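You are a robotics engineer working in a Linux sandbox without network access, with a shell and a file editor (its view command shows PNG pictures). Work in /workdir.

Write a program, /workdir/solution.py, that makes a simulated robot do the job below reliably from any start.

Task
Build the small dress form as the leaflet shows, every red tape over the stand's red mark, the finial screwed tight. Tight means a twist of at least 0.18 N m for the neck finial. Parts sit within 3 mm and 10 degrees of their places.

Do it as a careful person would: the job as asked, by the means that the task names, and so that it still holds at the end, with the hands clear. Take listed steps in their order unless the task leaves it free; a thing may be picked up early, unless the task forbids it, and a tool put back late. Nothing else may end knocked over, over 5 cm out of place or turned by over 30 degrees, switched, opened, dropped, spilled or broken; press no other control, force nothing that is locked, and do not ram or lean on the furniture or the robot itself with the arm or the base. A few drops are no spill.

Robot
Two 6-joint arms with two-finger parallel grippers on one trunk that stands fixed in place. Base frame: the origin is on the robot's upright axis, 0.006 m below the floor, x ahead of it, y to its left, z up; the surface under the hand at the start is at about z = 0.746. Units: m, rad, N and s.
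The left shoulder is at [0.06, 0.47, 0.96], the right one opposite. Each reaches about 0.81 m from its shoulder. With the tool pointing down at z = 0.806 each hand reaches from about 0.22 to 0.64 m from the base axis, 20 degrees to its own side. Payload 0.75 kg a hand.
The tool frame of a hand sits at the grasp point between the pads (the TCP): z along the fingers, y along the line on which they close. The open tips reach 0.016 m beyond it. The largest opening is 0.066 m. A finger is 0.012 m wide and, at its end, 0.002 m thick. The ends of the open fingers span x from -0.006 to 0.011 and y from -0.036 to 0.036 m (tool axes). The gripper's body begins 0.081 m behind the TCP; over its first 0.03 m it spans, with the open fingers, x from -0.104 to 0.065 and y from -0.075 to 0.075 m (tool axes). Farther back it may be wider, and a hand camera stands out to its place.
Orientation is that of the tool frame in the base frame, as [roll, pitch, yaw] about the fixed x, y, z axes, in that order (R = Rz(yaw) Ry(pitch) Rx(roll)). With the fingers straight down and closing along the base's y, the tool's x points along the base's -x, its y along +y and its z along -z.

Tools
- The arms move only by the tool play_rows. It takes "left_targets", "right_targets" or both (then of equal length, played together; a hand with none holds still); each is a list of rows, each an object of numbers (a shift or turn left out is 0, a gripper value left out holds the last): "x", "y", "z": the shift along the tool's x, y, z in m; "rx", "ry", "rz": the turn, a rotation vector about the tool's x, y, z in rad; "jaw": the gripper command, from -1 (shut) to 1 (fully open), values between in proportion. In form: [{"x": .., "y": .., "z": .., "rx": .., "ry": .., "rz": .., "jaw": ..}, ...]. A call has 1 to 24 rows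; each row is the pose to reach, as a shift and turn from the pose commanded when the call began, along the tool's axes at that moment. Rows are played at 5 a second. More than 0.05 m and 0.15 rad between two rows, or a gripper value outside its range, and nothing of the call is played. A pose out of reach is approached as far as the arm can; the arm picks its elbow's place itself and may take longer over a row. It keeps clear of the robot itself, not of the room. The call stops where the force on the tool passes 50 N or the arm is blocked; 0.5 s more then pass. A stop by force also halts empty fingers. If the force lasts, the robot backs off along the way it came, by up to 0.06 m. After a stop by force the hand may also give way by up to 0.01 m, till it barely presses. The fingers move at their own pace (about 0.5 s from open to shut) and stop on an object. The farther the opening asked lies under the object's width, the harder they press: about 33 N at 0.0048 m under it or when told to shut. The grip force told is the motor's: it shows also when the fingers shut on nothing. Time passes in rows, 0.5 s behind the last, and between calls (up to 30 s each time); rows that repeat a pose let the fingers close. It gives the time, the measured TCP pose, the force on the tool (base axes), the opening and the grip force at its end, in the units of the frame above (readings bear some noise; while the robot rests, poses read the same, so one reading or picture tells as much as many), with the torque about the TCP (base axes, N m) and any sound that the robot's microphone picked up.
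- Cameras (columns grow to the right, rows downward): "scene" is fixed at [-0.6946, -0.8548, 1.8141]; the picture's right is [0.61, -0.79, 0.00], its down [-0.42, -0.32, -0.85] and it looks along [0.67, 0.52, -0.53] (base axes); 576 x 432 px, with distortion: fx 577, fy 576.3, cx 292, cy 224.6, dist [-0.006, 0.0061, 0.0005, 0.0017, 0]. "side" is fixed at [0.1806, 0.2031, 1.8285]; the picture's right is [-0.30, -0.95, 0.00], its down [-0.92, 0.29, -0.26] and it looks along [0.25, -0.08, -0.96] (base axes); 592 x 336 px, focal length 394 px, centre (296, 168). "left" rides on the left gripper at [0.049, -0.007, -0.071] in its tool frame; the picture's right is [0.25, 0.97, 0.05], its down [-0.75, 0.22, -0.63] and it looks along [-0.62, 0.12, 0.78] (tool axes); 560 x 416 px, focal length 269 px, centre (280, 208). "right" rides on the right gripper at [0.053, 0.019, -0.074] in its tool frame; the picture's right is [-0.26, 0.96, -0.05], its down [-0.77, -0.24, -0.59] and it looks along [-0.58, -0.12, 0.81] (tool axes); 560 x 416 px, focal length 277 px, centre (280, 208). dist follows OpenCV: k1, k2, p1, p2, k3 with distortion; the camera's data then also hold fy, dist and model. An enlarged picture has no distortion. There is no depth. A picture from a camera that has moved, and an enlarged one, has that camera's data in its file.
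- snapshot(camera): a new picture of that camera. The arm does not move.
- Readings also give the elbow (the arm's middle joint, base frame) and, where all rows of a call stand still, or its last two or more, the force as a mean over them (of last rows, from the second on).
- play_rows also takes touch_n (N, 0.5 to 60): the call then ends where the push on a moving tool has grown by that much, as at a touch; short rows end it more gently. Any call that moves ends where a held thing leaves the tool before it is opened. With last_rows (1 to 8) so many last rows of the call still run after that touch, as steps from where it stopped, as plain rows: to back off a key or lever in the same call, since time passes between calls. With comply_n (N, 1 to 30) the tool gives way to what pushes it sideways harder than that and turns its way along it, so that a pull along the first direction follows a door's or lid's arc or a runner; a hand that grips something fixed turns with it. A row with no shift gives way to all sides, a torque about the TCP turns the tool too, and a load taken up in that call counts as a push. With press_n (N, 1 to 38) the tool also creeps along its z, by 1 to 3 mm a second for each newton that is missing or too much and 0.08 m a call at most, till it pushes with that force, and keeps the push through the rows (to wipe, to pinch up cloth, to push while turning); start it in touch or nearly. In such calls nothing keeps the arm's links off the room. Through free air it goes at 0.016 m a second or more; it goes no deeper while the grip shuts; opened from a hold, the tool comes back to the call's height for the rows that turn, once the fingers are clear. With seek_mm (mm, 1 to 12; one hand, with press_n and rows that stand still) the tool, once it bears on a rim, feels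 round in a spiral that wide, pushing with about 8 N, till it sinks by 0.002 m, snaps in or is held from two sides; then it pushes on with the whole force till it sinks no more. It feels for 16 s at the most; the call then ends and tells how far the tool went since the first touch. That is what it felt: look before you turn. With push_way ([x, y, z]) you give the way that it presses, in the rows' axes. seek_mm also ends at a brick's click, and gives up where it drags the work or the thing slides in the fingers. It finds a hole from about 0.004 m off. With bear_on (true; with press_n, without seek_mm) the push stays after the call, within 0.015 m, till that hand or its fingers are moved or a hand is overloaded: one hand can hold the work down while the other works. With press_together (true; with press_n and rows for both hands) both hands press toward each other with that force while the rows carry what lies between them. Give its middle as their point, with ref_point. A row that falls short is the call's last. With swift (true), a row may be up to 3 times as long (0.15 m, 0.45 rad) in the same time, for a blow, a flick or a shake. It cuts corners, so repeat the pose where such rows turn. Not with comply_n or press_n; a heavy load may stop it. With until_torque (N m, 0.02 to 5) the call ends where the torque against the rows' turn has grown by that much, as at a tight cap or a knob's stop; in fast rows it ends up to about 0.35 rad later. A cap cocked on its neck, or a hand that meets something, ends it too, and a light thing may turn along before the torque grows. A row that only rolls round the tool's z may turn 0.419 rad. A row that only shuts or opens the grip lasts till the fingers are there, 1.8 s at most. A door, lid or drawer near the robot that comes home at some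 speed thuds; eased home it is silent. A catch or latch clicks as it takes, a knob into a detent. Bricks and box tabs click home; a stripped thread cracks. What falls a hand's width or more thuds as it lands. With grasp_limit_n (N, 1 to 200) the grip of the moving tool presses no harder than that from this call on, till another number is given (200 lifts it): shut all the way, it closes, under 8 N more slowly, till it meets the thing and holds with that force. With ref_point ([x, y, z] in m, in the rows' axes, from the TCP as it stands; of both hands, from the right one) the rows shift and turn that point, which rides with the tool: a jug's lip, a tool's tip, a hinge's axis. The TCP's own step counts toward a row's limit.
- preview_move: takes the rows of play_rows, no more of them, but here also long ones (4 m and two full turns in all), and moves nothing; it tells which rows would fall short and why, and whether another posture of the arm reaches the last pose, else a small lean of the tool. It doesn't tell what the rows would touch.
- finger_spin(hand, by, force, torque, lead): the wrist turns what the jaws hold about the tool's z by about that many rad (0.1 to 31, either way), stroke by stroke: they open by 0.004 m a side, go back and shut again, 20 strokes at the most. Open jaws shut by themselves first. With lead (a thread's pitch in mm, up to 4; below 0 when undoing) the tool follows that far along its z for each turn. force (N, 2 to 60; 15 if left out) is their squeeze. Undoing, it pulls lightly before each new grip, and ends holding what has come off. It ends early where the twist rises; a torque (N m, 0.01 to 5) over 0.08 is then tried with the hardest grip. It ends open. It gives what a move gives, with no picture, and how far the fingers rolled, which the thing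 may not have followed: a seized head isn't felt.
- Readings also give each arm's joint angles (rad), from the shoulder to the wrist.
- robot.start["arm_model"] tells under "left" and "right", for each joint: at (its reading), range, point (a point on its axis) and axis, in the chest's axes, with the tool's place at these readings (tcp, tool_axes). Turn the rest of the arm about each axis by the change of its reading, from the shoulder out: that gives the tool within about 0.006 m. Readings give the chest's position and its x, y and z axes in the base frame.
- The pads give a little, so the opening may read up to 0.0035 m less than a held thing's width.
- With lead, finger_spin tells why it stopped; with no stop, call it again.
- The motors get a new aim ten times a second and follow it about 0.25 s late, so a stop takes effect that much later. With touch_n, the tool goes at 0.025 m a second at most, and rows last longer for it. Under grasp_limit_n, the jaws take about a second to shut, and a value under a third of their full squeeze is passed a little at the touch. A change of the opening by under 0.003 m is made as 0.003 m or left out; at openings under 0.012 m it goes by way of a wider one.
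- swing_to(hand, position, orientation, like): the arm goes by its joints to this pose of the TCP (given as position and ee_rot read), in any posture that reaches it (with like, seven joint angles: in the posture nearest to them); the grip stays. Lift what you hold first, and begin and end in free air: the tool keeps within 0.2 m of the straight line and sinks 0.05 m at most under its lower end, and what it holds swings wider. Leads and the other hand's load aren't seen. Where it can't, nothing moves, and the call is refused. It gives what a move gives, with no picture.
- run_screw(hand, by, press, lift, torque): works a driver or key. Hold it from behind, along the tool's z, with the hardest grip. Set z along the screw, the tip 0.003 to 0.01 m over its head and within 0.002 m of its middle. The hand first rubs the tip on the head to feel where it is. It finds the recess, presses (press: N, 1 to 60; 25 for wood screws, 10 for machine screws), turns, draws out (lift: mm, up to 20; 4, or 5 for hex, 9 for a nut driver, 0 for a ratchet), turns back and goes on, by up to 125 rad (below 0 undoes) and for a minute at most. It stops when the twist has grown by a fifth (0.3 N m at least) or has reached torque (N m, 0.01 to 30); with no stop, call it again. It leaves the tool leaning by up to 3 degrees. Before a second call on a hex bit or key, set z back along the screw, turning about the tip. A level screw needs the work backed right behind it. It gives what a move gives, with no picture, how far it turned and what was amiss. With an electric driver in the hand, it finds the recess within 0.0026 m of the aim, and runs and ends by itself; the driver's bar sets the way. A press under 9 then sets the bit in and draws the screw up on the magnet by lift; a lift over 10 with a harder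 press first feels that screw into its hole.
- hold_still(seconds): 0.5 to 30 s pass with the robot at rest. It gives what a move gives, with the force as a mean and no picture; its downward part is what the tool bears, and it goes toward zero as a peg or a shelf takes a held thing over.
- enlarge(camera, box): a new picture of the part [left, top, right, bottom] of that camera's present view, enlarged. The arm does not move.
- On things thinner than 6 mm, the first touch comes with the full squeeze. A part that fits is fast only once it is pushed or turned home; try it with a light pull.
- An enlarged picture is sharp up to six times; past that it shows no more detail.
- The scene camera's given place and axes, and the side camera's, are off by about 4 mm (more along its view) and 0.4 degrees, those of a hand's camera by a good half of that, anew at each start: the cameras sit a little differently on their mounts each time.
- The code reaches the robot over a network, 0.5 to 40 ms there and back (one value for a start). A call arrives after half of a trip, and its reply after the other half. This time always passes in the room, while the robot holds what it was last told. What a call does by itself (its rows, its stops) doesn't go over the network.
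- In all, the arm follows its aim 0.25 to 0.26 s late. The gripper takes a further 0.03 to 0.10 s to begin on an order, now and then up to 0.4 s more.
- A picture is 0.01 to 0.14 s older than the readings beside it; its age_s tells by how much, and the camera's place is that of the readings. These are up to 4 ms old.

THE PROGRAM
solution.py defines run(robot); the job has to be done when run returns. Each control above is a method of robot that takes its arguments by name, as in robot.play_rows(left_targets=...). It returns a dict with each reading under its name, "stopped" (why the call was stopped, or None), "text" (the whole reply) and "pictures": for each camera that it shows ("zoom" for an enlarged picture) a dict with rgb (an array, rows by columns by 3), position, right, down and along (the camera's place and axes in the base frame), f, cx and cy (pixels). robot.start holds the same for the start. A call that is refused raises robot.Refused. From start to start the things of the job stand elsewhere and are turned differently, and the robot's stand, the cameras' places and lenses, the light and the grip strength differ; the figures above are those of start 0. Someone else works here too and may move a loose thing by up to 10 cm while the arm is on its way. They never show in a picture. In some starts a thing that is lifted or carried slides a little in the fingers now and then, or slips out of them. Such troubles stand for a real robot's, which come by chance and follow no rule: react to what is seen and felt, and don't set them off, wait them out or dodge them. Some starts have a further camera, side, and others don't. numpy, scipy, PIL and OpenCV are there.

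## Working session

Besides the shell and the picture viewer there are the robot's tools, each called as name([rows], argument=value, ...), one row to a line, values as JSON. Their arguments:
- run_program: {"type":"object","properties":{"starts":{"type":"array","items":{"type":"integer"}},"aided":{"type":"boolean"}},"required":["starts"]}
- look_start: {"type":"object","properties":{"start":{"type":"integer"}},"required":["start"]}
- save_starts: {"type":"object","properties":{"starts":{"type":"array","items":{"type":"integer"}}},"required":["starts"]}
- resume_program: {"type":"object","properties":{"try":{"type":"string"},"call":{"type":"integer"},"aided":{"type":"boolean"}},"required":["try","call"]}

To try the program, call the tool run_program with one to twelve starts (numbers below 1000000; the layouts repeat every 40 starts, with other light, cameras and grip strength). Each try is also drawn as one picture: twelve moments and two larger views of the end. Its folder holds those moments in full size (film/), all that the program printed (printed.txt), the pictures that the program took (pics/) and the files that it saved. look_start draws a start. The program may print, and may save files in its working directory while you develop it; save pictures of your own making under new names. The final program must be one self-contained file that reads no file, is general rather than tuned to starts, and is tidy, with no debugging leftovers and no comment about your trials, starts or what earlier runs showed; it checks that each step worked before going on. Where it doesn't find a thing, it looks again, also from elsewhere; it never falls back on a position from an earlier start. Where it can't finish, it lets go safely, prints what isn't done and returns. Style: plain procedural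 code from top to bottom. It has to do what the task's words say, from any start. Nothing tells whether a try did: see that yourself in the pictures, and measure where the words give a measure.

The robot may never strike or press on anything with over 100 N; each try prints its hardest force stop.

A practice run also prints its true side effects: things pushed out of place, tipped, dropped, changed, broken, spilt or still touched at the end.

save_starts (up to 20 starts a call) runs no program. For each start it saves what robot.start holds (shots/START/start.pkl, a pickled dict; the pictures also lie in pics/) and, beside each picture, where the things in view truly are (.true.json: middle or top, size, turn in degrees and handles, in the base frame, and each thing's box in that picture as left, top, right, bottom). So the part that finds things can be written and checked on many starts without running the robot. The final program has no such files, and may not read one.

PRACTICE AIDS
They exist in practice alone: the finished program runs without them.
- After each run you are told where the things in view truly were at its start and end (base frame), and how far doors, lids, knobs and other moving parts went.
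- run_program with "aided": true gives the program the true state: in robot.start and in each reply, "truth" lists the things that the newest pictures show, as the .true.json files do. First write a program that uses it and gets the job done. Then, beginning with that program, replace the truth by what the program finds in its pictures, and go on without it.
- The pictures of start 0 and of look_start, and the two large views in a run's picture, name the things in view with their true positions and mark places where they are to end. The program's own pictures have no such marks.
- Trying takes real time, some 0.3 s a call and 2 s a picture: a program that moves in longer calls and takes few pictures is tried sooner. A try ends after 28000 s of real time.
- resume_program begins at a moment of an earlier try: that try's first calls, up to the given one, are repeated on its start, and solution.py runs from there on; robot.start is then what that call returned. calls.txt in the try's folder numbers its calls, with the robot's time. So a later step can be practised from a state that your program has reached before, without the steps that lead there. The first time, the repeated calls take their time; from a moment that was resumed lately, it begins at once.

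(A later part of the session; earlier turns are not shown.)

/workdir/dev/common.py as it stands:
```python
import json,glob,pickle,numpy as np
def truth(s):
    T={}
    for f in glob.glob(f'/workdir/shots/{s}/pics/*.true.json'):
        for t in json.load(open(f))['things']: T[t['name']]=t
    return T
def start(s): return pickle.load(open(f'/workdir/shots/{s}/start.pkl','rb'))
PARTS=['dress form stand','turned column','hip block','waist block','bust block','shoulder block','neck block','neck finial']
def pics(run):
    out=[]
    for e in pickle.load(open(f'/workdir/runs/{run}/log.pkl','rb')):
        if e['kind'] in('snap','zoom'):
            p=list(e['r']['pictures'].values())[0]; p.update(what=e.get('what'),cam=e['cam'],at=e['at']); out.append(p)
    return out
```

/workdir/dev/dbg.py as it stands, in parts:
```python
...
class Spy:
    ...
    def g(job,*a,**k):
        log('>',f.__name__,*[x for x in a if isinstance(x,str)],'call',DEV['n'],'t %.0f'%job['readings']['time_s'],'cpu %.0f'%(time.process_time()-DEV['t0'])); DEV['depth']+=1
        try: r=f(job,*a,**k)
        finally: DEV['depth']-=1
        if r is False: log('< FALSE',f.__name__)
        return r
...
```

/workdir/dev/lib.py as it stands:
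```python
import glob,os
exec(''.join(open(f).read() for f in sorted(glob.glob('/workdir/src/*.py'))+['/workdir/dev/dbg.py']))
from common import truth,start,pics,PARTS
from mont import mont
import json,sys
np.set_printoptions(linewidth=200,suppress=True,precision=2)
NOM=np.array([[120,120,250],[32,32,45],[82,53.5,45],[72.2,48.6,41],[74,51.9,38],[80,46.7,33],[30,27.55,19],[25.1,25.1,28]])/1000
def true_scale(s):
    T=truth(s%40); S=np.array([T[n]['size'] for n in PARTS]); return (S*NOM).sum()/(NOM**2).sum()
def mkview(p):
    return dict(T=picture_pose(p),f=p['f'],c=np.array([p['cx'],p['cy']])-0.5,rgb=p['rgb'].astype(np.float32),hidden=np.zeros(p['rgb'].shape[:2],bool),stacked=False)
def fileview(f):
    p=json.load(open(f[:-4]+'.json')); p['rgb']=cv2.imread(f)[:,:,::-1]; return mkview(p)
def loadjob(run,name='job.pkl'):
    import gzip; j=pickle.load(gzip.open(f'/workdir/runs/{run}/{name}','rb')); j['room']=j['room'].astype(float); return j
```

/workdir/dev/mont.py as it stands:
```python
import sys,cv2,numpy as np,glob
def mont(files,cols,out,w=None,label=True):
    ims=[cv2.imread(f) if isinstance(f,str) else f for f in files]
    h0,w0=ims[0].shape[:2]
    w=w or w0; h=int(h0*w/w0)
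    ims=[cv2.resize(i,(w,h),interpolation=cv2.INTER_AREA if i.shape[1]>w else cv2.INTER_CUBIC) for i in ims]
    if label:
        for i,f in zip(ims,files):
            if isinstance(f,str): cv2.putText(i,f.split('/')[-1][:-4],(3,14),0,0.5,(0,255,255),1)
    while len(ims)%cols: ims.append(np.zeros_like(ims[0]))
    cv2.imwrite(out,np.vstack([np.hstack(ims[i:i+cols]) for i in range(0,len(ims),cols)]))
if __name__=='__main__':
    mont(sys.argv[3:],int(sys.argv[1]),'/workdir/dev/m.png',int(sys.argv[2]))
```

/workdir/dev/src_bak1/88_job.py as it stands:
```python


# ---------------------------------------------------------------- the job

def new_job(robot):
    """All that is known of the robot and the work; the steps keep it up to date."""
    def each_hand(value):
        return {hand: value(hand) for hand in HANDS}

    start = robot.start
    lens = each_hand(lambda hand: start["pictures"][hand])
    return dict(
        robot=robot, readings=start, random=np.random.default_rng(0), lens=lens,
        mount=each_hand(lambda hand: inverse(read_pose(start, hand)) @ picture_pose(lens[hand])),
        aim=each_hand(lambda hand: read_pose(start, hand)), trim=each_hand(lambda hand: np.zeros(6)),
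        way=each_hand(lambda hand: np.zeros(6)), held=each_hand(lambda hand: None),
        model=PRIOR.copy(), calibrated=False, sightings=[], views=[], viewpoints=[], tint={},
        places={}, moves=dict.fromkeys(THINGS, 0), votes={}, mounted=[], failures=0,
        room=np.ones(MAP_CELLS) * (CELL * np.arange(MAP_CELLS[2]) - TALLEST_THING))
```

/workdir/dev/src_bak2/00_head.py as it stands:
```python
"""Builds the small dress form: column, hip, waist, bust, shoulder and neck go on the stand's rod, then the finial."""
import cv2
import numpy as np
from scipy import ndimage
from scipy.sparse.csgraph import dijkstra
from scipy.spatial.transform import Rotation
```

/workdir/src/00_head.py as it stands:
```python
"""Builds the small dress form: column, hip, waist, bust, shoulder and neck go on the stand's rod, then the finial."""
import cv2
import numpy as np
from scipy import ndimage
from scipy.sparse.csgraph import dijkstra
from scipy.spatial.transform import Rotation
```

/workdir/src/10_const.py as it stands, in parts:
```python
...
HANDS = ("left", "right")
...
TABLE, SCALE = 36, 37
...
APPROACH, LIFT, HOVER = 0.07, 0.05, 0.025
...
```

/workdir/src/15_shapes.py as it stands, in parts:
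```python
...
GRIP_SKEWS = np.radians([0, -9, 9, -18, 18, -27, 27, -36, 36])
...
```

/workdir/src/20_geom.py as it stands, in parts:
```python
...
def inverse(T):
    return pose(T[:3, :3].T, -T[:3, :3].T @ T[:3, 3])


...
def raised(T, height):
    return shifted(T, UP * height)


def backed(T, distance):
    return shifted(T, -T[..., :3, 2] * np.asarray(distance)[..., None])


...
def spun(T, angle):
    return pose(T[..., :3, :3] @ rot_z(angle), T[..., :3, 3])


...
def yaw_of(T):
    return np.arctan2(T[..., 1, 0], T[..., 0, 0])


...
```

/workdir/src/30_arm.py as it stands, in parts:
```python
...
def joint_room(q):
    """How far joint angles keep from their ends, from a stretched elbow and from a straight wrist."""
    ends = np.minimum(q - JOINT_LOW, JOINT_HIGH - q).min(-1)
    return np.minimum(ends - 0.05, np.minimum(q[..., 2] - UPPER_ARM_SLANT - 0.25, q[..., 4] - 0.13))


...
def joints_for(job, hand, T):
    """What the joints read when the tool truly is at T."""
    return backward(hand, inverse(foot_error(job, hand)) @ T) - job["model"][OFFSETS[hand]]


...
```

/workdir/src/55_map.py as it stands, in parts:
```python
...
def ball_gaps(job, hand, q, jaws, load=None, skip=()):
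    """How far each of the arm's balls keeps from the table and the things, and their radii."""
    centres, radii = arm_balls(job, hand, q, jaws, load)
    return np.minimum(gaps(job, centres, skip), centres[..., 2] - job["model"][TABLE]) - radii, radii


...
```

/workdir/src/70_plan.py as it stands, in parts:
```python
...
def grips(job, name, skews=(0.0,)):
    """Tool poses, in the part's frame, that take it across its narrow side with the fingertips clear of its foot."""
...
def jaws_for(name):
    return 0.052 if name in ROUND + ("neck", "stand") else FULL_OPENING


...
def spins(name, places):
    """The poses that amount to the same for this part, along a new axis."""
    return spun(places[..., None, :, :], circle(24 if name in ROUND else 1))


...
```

View /workdir/dev/m.png

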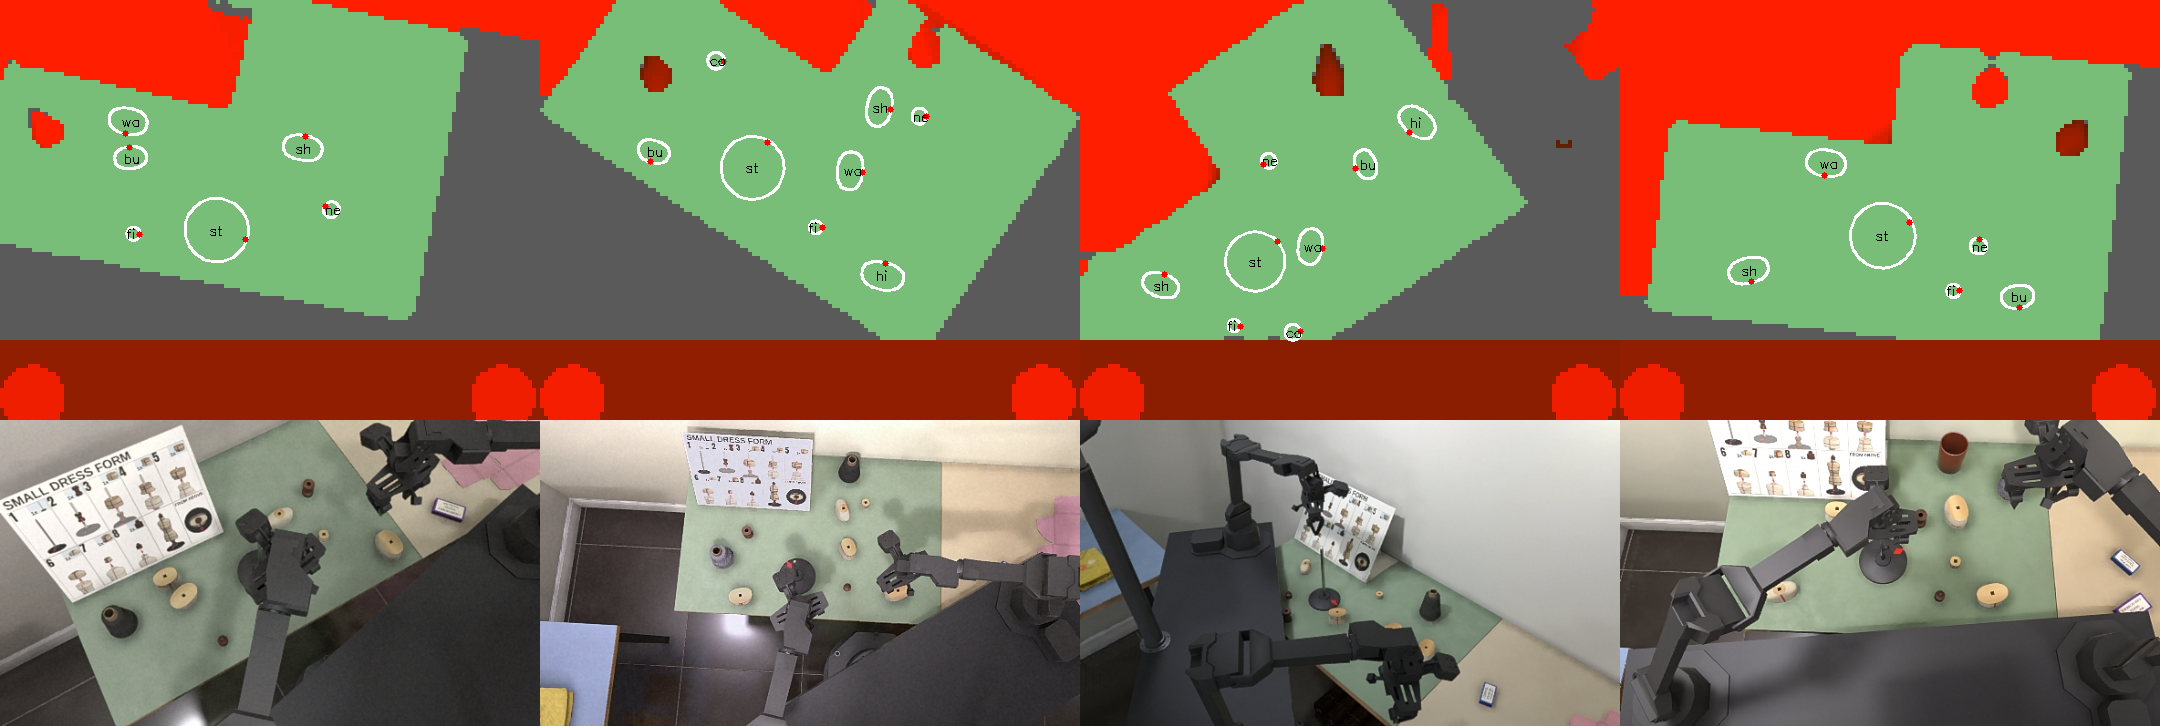

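```bash
cd /workdir/dev && cat > why.py <<'EOF'
from lib import *
def why(run,name,pk='job0.pkl',k=7,alone=False):
    job=loadjob(run,pk); P=job['places'][name]; print('==',run,name,P[:3,3],'scale %.3f'%job['model'][SCALE]); R=[]
    if alone: job['places']={n:T for n,T in job['places'].items() if n in(name,)}
    grip=grips(job,name,GRIP_SKEWS); T=(spins(name,P)[:,None]@grip).reshape(-1,4,4)
    for h in HANDS:
        q=joints_for(job,h,np.stack([backed(T,APPROACH),backed(T,APPROACH/2),T,raised(T,LIFT)],-3)); room=joint_room(q); jump=abs(np.diff(q,axis=-2)).max((-1,-2))
        gap,radii=ball_gaps(job,h,q,jaws_for(name),skip={name}); short=gap-(0.0015+0.25*radii)
        for i in range(len(T)):
            w=np.unravel_index(short[i].argmin(),short[i].shape); g=inverse(P)@T[i]
            R.append((min(room[i].min(),0)+min(short[i].min()*10,0)+min(0.8-jump[i],0),h,'head %d dip %d'%(np.degrees(yaw_of(spun(T[i],np.pi/2)))-90,np.degrees(np.arctan2(-g[2,2],-g[2,0]))),'room',room[i],'jump %.1f short %.0f'%(jump[i],short[i].min()*1000),int(w[0]),int(w[1]),q[i,2]))
    for r in sorted(R,key=lambda r:-r[0])[:k]: print(*r[1:])
    return job
if __name__=='__main__':
    why('029_start9','column',k=4); why('029_start10','column',k=4); why('029_start17','waist',k=4); why('029_start4','bust',k=4); why('029_start4','waist',alone=True,k=4)
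EOF
python3 why.py
```

```text
== 029_start9 column [0.73 0.18 0.73] scale 1.048
left head -4 dip 33 room [ 0.22  0.09 -0.08  0.04] jump 0.3 short 7 2 12 [ 0.49  1.25  0.76 -1.06  0.4   1.32]
left head -4 dip 27 room [ 0.2   0.08 -0.07  0.05] jump 0.3 short -2 2 13 [ 0.5   1.24  0.84 -1.53  0.38  1.79]
left head -184 dip 139 room [ 0.22  0.08 -0.11  0.01] jump 0.3 short -1 2 16 [ 0.48  1.28  0.64 -0.66  0.52 -2.22]
left head -4 dip 45 room [ 0.2   0.05 -0.18 -0.07] jump 0.4 short -0 2 12 [ 0.47  1.35  0.44 -0.46  0.67  0.71]
== 029_start10 column [0.19 0.11 0.74] scale 0.988
left head -173 dip 59 room [0.63 0.59 0.54 0.65] jump 0.1 short -2 2 36 [ 0.96  0.63  1.79  0.62  1.07 -2.43]
left head -188 dip 59 room [0.49 0.48 0.46 0.51] jump 0.1 short -3 3 27 [ 1.    0.68  1.7   0.51  1.18 -2.55]
left head -188 dip 45 room [0.37 0.37 0.36 0.43] jump 0.1 short -7 1 1 [ 0.92  0.82  1.53  0.61  1.45 -2.62]
left head 6 dip 110 room [0.72 0.66 0.59 0.71] jump 0.1 short -7 2 34 [1.02 0.58 1.85 0.49 0.93 0.84]
== 029_start17 waist [0.53 0.12 0.74] scale 1.078
left head -79 dip 27 room [0.38 0.31 0.23 0.36] jump 0.1 short -12 2 12 [ 0.34  0.94  1.49  1.72  0.9  -2.33]
left head -79 dip 33 room [0.43 0.35 0.27 0.38] jump 0.1 short -12 2 12 [ 0.36  0.91  1.48  1.58  0.82 -2.19]
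left head -259 dip 139 room [0.46 0.38 0.29 0.4 ] jump 0.1 short -14 3 7 [0.38 0.88 1.45 1.38 0.75 1.14]
left head -79 dip 45 room [0.48 0.39 0.3  0.41] jump 0.1 short -16 2 12 [ 0.4   0.87  1.42  1.24  0.73 -1.85]
== 029_start4 bust [0.54 0.27 0.74] scale 1.055
left head -66 dip 59 room [0.62 0.53 0.44 0.55] jump 0.1 short -4 2 29 [ 0.22  0.73  1.61  0.76  0.66 -1.5 ]
left head -246 dip 125 room [0.61 0.53 0.44 0.55] jump 0.1 short -4 2 41 [0.19 0.74 1.66 0.97 0.65 1.42]
left head -66 dip 75 room [0.56 0.49 0.4  0.5 ] jump 0.1 short -6 2 29 [ 0.3   0.77  1.45  0.28  0.82 -1.01]
left head -246 dip 110 room [0.6  0.51 0.43 0.53] jump 0.1 short -6 2 41 [0.27 0.75 1.52 0.43 0.74 1.98]
== 029_start4 waist [0.61 0.28 0.74] scale 1.055
left head -128 dip 125 room [0.23 0.17 0.11 0.2 ] jump 0.1 short 0 3 12 [ 0.52  1.07  0.94 -0.68  1.19 -1.39]
left head -128 dip 139 room [0.16 0.11 0.06 0.16] jump 0.1 short 2 2 16 [ 0.59  1.11  0.96 -0.94  1.25 -1.19]
left head 51 dip 33 room [0.11 0.07 0.02 0.13] jump 0.1 short 12 2 26 [ 0.61  1.15  0.94 -1.06  1.3   2.02]
left head 51 dip 45 room [0.19 0.14 0.09 0.18] jump 0.1 short 8 3 7 [ 0.57  1.09  0.96 -0.87  1.23  1.89]
```

```bash
cd /workdir && python3 dev/mont.py 4 400 $(ls runs/029_start10/pics/*_left.png runs/029_start10/pics/*_right.png | sed -n 3,14p)
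```

```text
(no output)
```

View /workdir/dev/m.png

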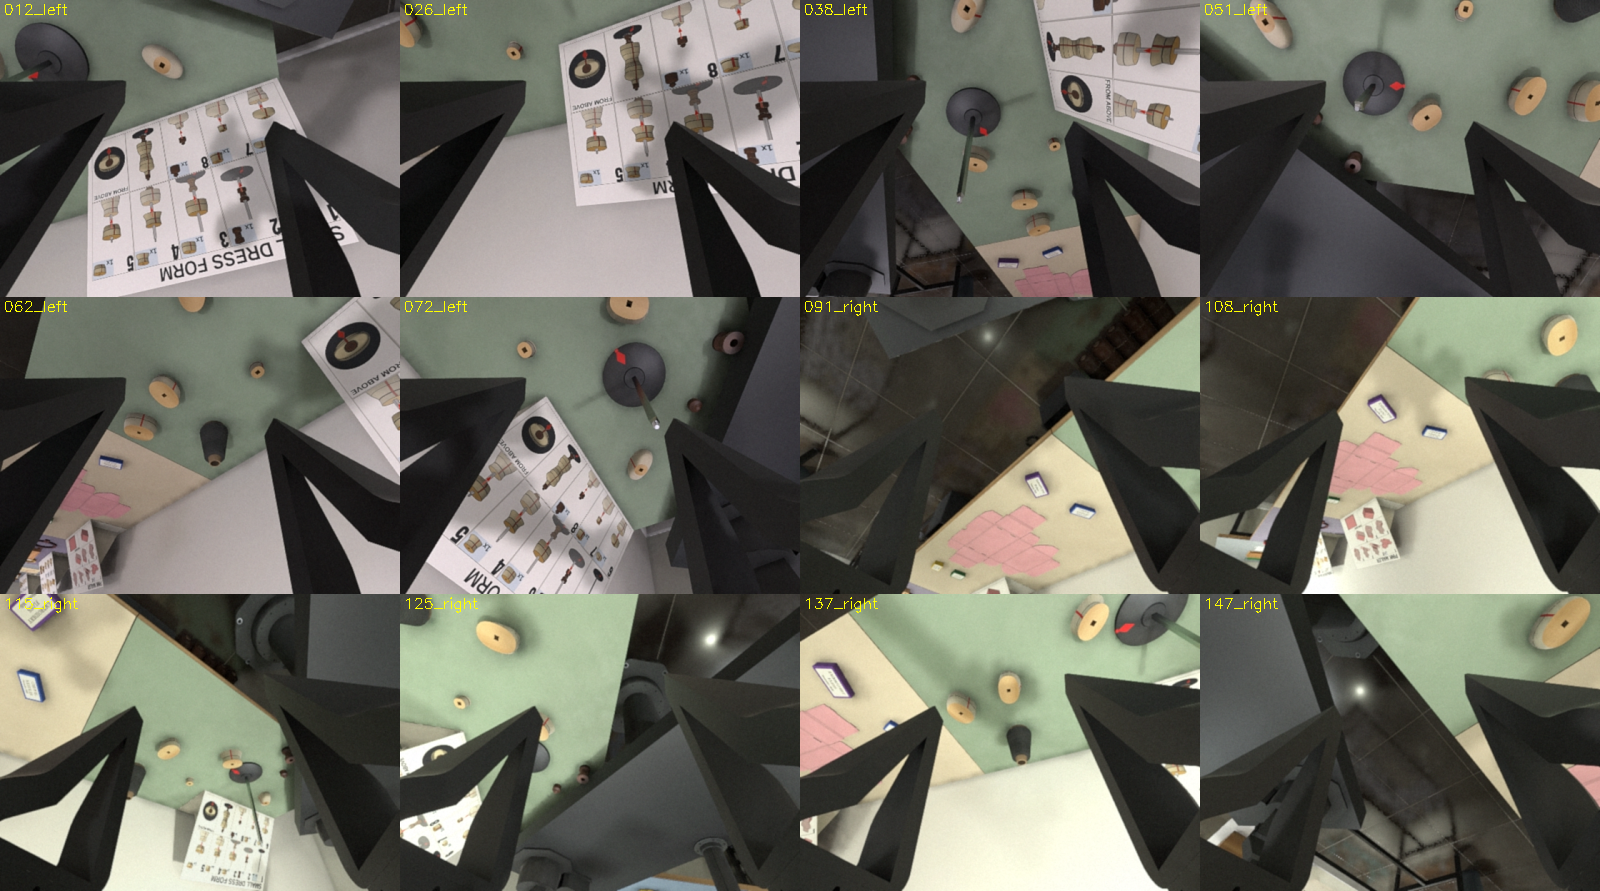

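```bash
cd /workdir/dev && wc -l src/*.py && cat src/00_head.py src/10_const.py src/15_shapes.py
```

```text
wc: 'src/*.py': No such file or directory
```

```bash
cd /workdir/dev && cat src/80_do.py src/88_job.py
```

```text
cat: src/80_do.py: No such file or directory
cat: src/88_job.py: No such file or directory
```

```bash
cd /workdir && ls; ls dev; cat dev/mk.sh; wc -l src/*.py
```

```text
dev
pics
runs
shots
solution.py
src
start0
a.txt
b.txt
cal.py
cal2.py
common.py
dbg.py
evh.pkl
evh.py
far.py
fing.py
fing2.py
fing3.py
fing4.py
fits.py
fitshape.py
fr.py
fr2.py
hooks.py
kin0.py
leaf.pkl
leaf2.pkl
leaf2.py
leaf3.py
leafpose.py
lib.py
m.png
map.py
mapv.py
mk.sh
mkr.sh
mont.py
noise.py
offline.py
rec.pkl
rec.py
ref.png
replay.py
sag.py
sag2.py
scan.py
seg.py
shapes.pkl
shapes0.py
sim.py
src_bak1
src_bak2
st.py
sub.py
t1.py
t10.py
t11.py
t2.py
t3.py
t4.py
t5.py
t6.py
t7.py
t8.py
t9.py
t_lib.py
vis0.py
warm.py
why.py
wshapes.py
x1.py
#!/bin/bash
cd /workdir; if [ -z "$1" ]; then cat src/*.py > solution.py; else cat src/*.py dev/dbg.py dev/hooks.py dev/$1.py > solution.py; fi; python3 -c "import solution"; rm -rf __pycache__
    7 src/00_head.py
   58 src/10_const.py
   42 src/15_shapes.py
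   93 src/20_geom.py
   83 src/30_arm.py
  257 src/40_edges.py
   77 src/45_table.py
   53 src/50_calib.py
  126 src/55_map.py
  139 src/60_move.py
  247 src/65_look.py
  189 src/70_plan.py
  267 src/80_do.py
   77 src/88_job.py
 1715 total
```

```bash
cd /workdir && cat src/00_head.py src/10_const.py src/15_shapes.py src/20_geom.py src/30_arm.py
```

```text
"""Builds the small dress form: column, hip, waist, bust, shoulder and neck go on the stand's rod, then the finial."""
import cv2
import numpy as np
from scipy import ndimage
from scipy.sparse.csgraph import dijkstra
from scipy.spatial.transform import Rotation


UP = np.array([0.0, 0.0, 1.0])

# The arms: shoulder places, link lengths and joint ranges.
HANDS = ("left", "right")
OTHER = {"left": "right", "right": "left"}
SIDE = {"left": 1, "right": -1}
SHOULDER = {hand: np.array([0.06, 0.47 * SIDE[hand], 0.96]) for hand in HANDS}
UPPER_ARM, UPPER_ARM_SLANT = np.hypot(0.3, 0.05955), np.arctan2(0.05955, 0.3)
FOREARM, HAND_LENGTH = 0.3, 0.1997
JOINT_LOW = np.array([-3.054, -1.815, 0.035, -3.054, -1.8326, -3.054])
JOINT_HIGH = np.array([3.054, 1.2217, 3.107, 3.054, 2.199, 3.054])
HOME = np.array([-0.2, -0.6, 1.8, 0.2, 1.8, -1.8])
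LEVERS = np.array([0.45, 0.45, 0.35, 0.22, 0.22, 0.18])
# A joint's aim has to lead it by SAG, and by FRICTION more in the way it is to move; the second rows count per m of reach.
SAG = np.array([[0, -0.002, -0.006, 0, 0, 0], [0, -0.059, 0, 0, 0, 0]])
FRICTION = np.array([[0.0015, 0.008, 0.0045, 0.0008, 0.0025, 0.0015], [0, 0.027, 0, 0, 0, 0]])
FULL_OPENING, PAD_MIDDLE = 0.066, 0.0025

# The gripper in its tool frame, in mm. A finger is given by sections (z, x from, x to, y from, y to) outward of its pad.
FINGER_SECTIONS = [(17, -4, 11, 0, 3), (-35, -19, 25, 1, 24), (-44, -22, 31, 2, 28), (-53, -20, 26, 2, 28), (-72, -14, 22, 3, 28)]
FINGER = np.array([[(x, y, s[0]) for x in s[1:3] for y in s[3:]] for s in FINGER_SECTIONS]) / 1000

# Balls (x, y, z, radius) that cover a finger, and the rest of the hand.
FINGER_BALLS = np.array([(-2, 1, 14, 2), (9, 1, 14, 2), (-3, 5, 1, 6), (10, 5, 1, 6), (-5, 8, -14, 9), (12, 8, -14, 9), (-7, 12, -30, 12),
                         (13, 12, -30, 12), (-9, 15, -45, 14), (18, 15, -45, 14), (4, 17, -63, 17)]) / 1000
HAND_BALLS = np.array([(4, y, -90, 22) for y in (-61, -37, -12, 12, 37, 61)] + [(55, y, -79, 13) for y in (-15, 0, 15)]
                      + [(x, y, z, 20) for x, z in ((-93, -109), (-73, -118)) for y in (-10, 10)]
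                      + [(35, 0, -85, 9), (-48, 0, -120, 14), (-8, 0, -117, 32), (0, 0, -158, 33), (0, 0, -200, 38)]) / 1000
LINK_RADIUS = 0.04
DECK_FRONT, DECK_TOP = 0.175, 0.835

# What is calibrated, in one vector: each arm's joint offsets, camera mount and foot, the table's height, the parts' scale.
OFFSETS = {"left": slice(0, 6), "right": slice(18, 24)}
MOUNT = {"left": slice(6, 12), "right": slice(24, 30)}
FOOT = {"left": slice(12, 18), "right": slice(30, 36)}
TABLE, SCALE = 36, 37
PRIOR = np.r_[np.zeros(36), 0.746, 1.0]
PRIOR_SPREAD = np.r_[np.tile(np.repeat([0.008, 0.045, 0.003, 0.005, 0.005, 0.004], 3), 2), 0.02, 0.06]

# The map of the room: cells of this size, from this corner on.
CELL = 0.008
MAP_CORNER, MAP_CELLS = np.array([-0.1, -0.9]), (145, 225, 64)
TALLEST_THING = 0.29

# Where the left hand looks from at first (x, y, heading, dip); the right one mirrors it.
SURVEY = [(0.22, 0.40, 0, 95), (0.33, 0.30, 0, 75), (0.33, 0.36, -90, 85), (0.36, 0.17, -150, 100), (0.34, 0.10, -30, 80),
          (0.38, 0.15, 80, 100)]
SURVEY_HEIGHT = 1.10

# The straight way in to a grip, the lift after it, and the height over the rod's tip at which a part arrives.
APPROACH, LIFT, HOVER = 0.07, 0.05, 0.025
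NEW_GRIP = 1.0
# The shifts by which a part feels for the rod's tip, in turn.
PECKS = [radius * np.array([np.cos(a), np.sin(a), 0]) for radius, count in ((0, 1), (0.0022, 5), (0.0045, 9))
         for a in np.arange(count) * 4 * np.pi / count]
# The hand's turn in one stroke on the finial, and the twist beyond that of free running at which it is left.
STROKE, TIGHT = 3.0, 0.21

# The parts' shapes in mm, at scale 1. A row is (z, radius), or (z, half length, depth in front, depth behind).
# A part's x runs along its length; its red tape or mark is on the side of -y.
SHAPES = {
    "stand": dict(rows=[(0, 60), (6.9, 60), (8, 59.5), (16, 18), (20, 17.5), (20.1, 4), (235.5, 4), (240.5, 2.5), (240.6, 2.9),
                  (249, 2.9), (250, 2)], square=(5, 6, 7), samples=260, diamond=(58.4, 29.8, 8.1, 44.1, 10, 13.7, 16)),
    "column": dict(rows=[(0, 15.9), (10, 15.9), (15, 10.9), (30, 11), (35, 15.9), (45, 16)], bore=6.2),
    "hip": dict(rows=[(0, 40, 24, 27.9), (7.5, 40.8, 24.4, 28.8), (15, 41, 24.5, 28.9), (22.5, 40.9, 24.5, 29),
                (30, 39.9, 24.3, 28.2), (37.5, 38.1, 23.8, 26.9), (45, 36.1, 23.3, 25.3)], power=2.3, hole=4.4, band=19.9),
    "waist": dict(rows=[(0, 36.1, 23.3, 25.4), (5.9, 33.6, 22.4, 23.4), (11.7, 30.8, 21.4, 21.1), (17.6, 28.4, 20.3, 19.3),
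                  (23.4, 27.6, 20.1, 18.6), (29.3, 27.9, 20.3, 18.7), (35.1, 28.6, 20.8, 18.9), (41, 29.9, 22.1, 19.5)],
                  power=2.3, hole=4.4, band=23),
    "bust": dict(rows=[(0, 29.9, 22.1, 19.5), (5.4, 31.4, 24.9, 20.3), (10.9, 32.9, 26.5, 21.1), (16.3, 34.3, 29, 21.8),
                 (21.7, 35, 28.8, 22.4), (27.1, 35.3, 27.4, 22.8), (32.6, 35.8, 25.5, 22.9), (38, 37.1, 23.9, 23)], power=2.3,
                 hole=4.4, band=17.8),
    "shoulder": dict(rows=[(0, 37, 23.9, 22.9), (6, 39, 21.9, 22.3), (12, 40, 20.2, 21.5), (16, 39.7, 19.1, 20.7),
                     (19, 39, 18.3, 19.9), (22, 37.9, 17.6, 19), (25, 34, 16.7, 17.8), (29, 24.8, 15.3, 16),
                     (33, 14.9, 13.7, 13.8)], power=2.3, hole=4.4),
    "neck": dict(rows=[(0, 15, 13.7, 13.8), (3, 13.7, 13.3, 13.3), (7, 13, 12.9, 12.9), (13, 12.6, 12.6, 12.5),
                 (19, 12.5, 12.5, 12.5)], power=2.3, hole=4.4, band=3.9),
    "finial": dict(rows=[(0, 12.4), (15, 12.4), (16, 11.9), (19, 4.8), (23.9, 7), (28, 3)]),
}
ORDER = ("column", "hip", "waist", "bust", "shoulder", "neck", "finial")
THINGS = ("stand",) + ORDER
ROUND = ("column", "finial")
SEAT = dict(zip(ORDER, 0.02 + np.cumsum([0] + [SHAPES[name]["rows"][-1][0] / 1000 for name in ORDER])))
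GRIP_HEIGHT = dict(column=0.0225, hip=0.024, waist=0.026, bust=0.022, shoulder=0.016, neck=0.012, finial=0.01)
GRIP_DIPS = np.radians([28, 34, 45, 60, 75, 90, 110, 125, 139])
GRIP_SKEWS = np.radians([0, -9, 9, -18, 18, -27, 27, -36, 36])
# In how many ways round a thing has nearly the same outline, and how many turns of 15 degrees a search has to try.
LOOK_ALIKES = dict(stand=48, column=1, hip=2, waist=2, bust=2, shoulder=2, neck=4, finial=1)
SEARCH_TURNS = dict(stand=1, column=1, hip=24, waist=24, bust=24, shoulder=24, neck=6, finial=1)
OUTLINE, RIM, HOLE, BAND, TAPE, DIAMOND = range(6)
BAND_PROUD, TAPE_PROUD = 0.0002, 0.0006
LOOSE_FIT = (0.02, 0.02, 0.02, 0.06, 0.06, 0.3)
CLOSE_FIT = (0.004, 0.004, 0.004, 0.1, 0.1, 0.1)
STILL_FIT = (0.0005, 0.0005, 0.0005, 0.005, 0.005, 0.003)


class Setback(Exception):
    """A step did not work out; the job goes on from how things are now."""


# ---------------------------------------------------------------- poses

def rot(vector):
    return cv2.Rodrigues(np.asarray(vector, float))[0]


def rotvec(R):
    return Rotation.from_matrix(R).as_rotvec()


def rot_in_plane(angle, i, j):
    R = np.zeros(np.shape(angle) + (3, 3))
    R[..., i, i] = R[..., j, j] = np.cos(angle)
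    R[..., j, i], R[..., i, j], R[..., 3 - i - j, 3 - i - j] = np.sin(angle), -np.sin(angle), 1
    return R


def rot_y(angle):
    return rot_in_plane(angle, 2, 0)


def rot_z(angle):
    return rot_in_plane(angle, 0, 1)


def pointing(heading, dip, roll=0.0):
    """Axes of a tool that points along a heading and dips below the level; unrolled, its fingers close level."""
    return rot_z(heading) @ rot_y(np.pi / 2 + dip) @ rot_z(roll)


def pose(R, p):
    T = np.zeros(np.broadcast_shapes(np.shape(R)[:-2], np.shape(p)[:-1]) + (4, 4))
    T[..., :3, :3], T[..., :3, 3], T[..., 3, 3] = R, p, 1
    return T


def inverse(T):
    return pose(T[:3, :3].T, -T[:3, :3].T @ T[:3, 3])


def carry(T, points):
    return np.asarray(points) @ T[:3, :3].T + T[:3, 3]


def shifted(T, shift):
    return pose(T[..., :3, :3], T[..., :3, 3] + shift)


def raised(T, height):
    return shifted(T, UP * height)


def backed(T, distance):
    return shifted(T, -T[..., :3, 2] * np.asarray(distance)[..., None])


def nudged(T, twist):
    """T shifted by twist[:3] and turned about its own origin by twist[3:]."""
    return pose(rot(twist[3:]) @ T[:3, :3], T[:3, 3] + twist[:3])


def twist_between(A, B):
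    return np.r_[B[:3, 3] - A[:3, 3], rotvec(B[:3, :3] @ A[:3, :3].T)]


def spun(T, angle):
    return pose(T[..., :3, :3] @ rot_z(angle), T[..., :3, 3])


def norm(v):
    return np.linalg.norm(v, axis=-1)


def unit(v):
    return v / np.maximum(norm(v), 1e-12)[..., None]


def wrap(a):
    return (a + np.pi) % (2 * np.pi) - np.pi


def circle(count):
    return np.arange(count) * 2 * np.pi / count


def yaw_of(T):
    return np.arctan2(T[..., 1, 0], T[..., 0, 0])


def cross_matrix(v):
    return np.array([[0, -v[2], v[1]], [v[2], 0, -v[0]], [-v[1], v[0], 0]])


# ---------------------------------------------------------------- the arms' geometry

def links(hand, q):
    """For joint angles of any leading shape: the tool's pose, the elbow, the wrist and the forearm's axes."""
    way = -SIDE[hand]
    waist = rot_z(way * q[..., 0])
    elbow = SHOULDER[hand] + (waist @ rot_y(q[..., 1] + UPPER_ARM_SLANT))[..., 2] * UPPER_ARM
    forearm = waist @ rot_y(q[..., 1] + q[..., 2]) @ rot_z(way * q[..., 3])
    wrist = elbow + forearm[..., 2] * FOREARM
    R = forearm @ rot_y(q[..., 4]) @ rot_z(way * q[..., 5])
    return pose(R, wrist + R[..., 2] * HAND_LENGTH), elbow, wrist, forearm


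def forward(hand, q):
    return links(hand, q)[0]


def jacobian(hand, q, point):
    T, elbow, wrist, forearm = links(hand, q)
    way = -SIDE[hand]
    level = rot_z(way * q[0])[:, 1]
    axes = np.array([way * UP, level, level, way * forearm[:, 2], forearm[:, 1], way * T[:3, 2]])
    return np.c_[np.cross(axes, point - np.array([SHOULDER[hand]] * 2 + [elbow] + [wrist] * 3)), axes].T


def backward(hand, T):
    """Joint angles for tool poses of any leading shape; out of reach, the arm is stretched."""
    way, R = -SIDE[hand], T[..., :3, :3]
    w = T[..., :3, 3] - R[..., 2] * HAND_LENGTH - SHOULDER[hand]
    heading = np.arctan2(w[..., 1], w[..., 0])
    bend = np.arccos(np.clip((norm(w) ** 2 - UPPER_ARM ** 2 - FOREARM ** 2) / (2 * UPPER_ARM * FOREARM), -1, 1))
    lean = np.arctan2(norm(w[..., :2]), w[..., 2]) - np.arctan2(FOREARM * np.sin(bend), UPPER_ARM + FOREARM * np.cos(bend))
    W = rot_y(-lean - bend) @ rot_z(-heading) @ R
    return np.stack([way * heading, lean - UPPER_ARM_SLANT, bend + UPPER_ARM_SLANT, way * np.arctan2(W[..., 1, 2], W[..., 0, 2]),
                     np.arccos(np.clip(W[..., 2, 2], -1, 1)), way * np.arctan2(W[..., 2, 1], -W[..., 2, 0])], -1)


def joint_room(q):
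    """How far joint angles keep from their ends, from a stretched elbow and from a straight wrist."""
    ends = np.minimum(q - JOINT_LOW, JOINT_HIGH - q).min(-1)
    return np.minimum(ends - 0.05, np.minimum(q[..., 2] - UPPER_ARM_SLANT - 0.25, q[..., 4] - 0.13))


def foot_error(job, hand):
    return nudged(pose(np.eye(3), SHOULDER[hand]), job["model"][FOOT[hand]]) @ pose(np.eye(3), -SHOULDER[hand])


def true_pose(job, hand, q):
    """Where the tool truly is when the joints read q."""
    return foot_error(job, hand) @ forward(hand, q + job["model"][OFFSETS[hand]])


def joints_for(job, hand, T):
    """What the joints read when the tool truly is at T."""
    return backward(hand, inverse(foot_error(job, hand)) @ T) - job["model"][OFFSETS[hand]]


def read_pose(readings, hand):
    return pose(Rotation.from_euler("xyz", readings[hand + "_ee_rot"]).as_matrix(), readings[hand + "_position"])


def joints(job, hand):
    return backward(hand, read_pose(job["readings"], hand))


def tool_pose(job, hand):
    return true_pose(job, hand, joints(job, hand))


def opening(job, hand):
    return job["readings"][hand + "_opening"]



def held_pose(job, hand):
    return tool_pose(job, hand) @ job["held"][hand][1]


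def tool_for(job, hand, T):
    """The tool pose that brings the held part to T."""
    return T @ inverse(job["held"][hand][1])
```

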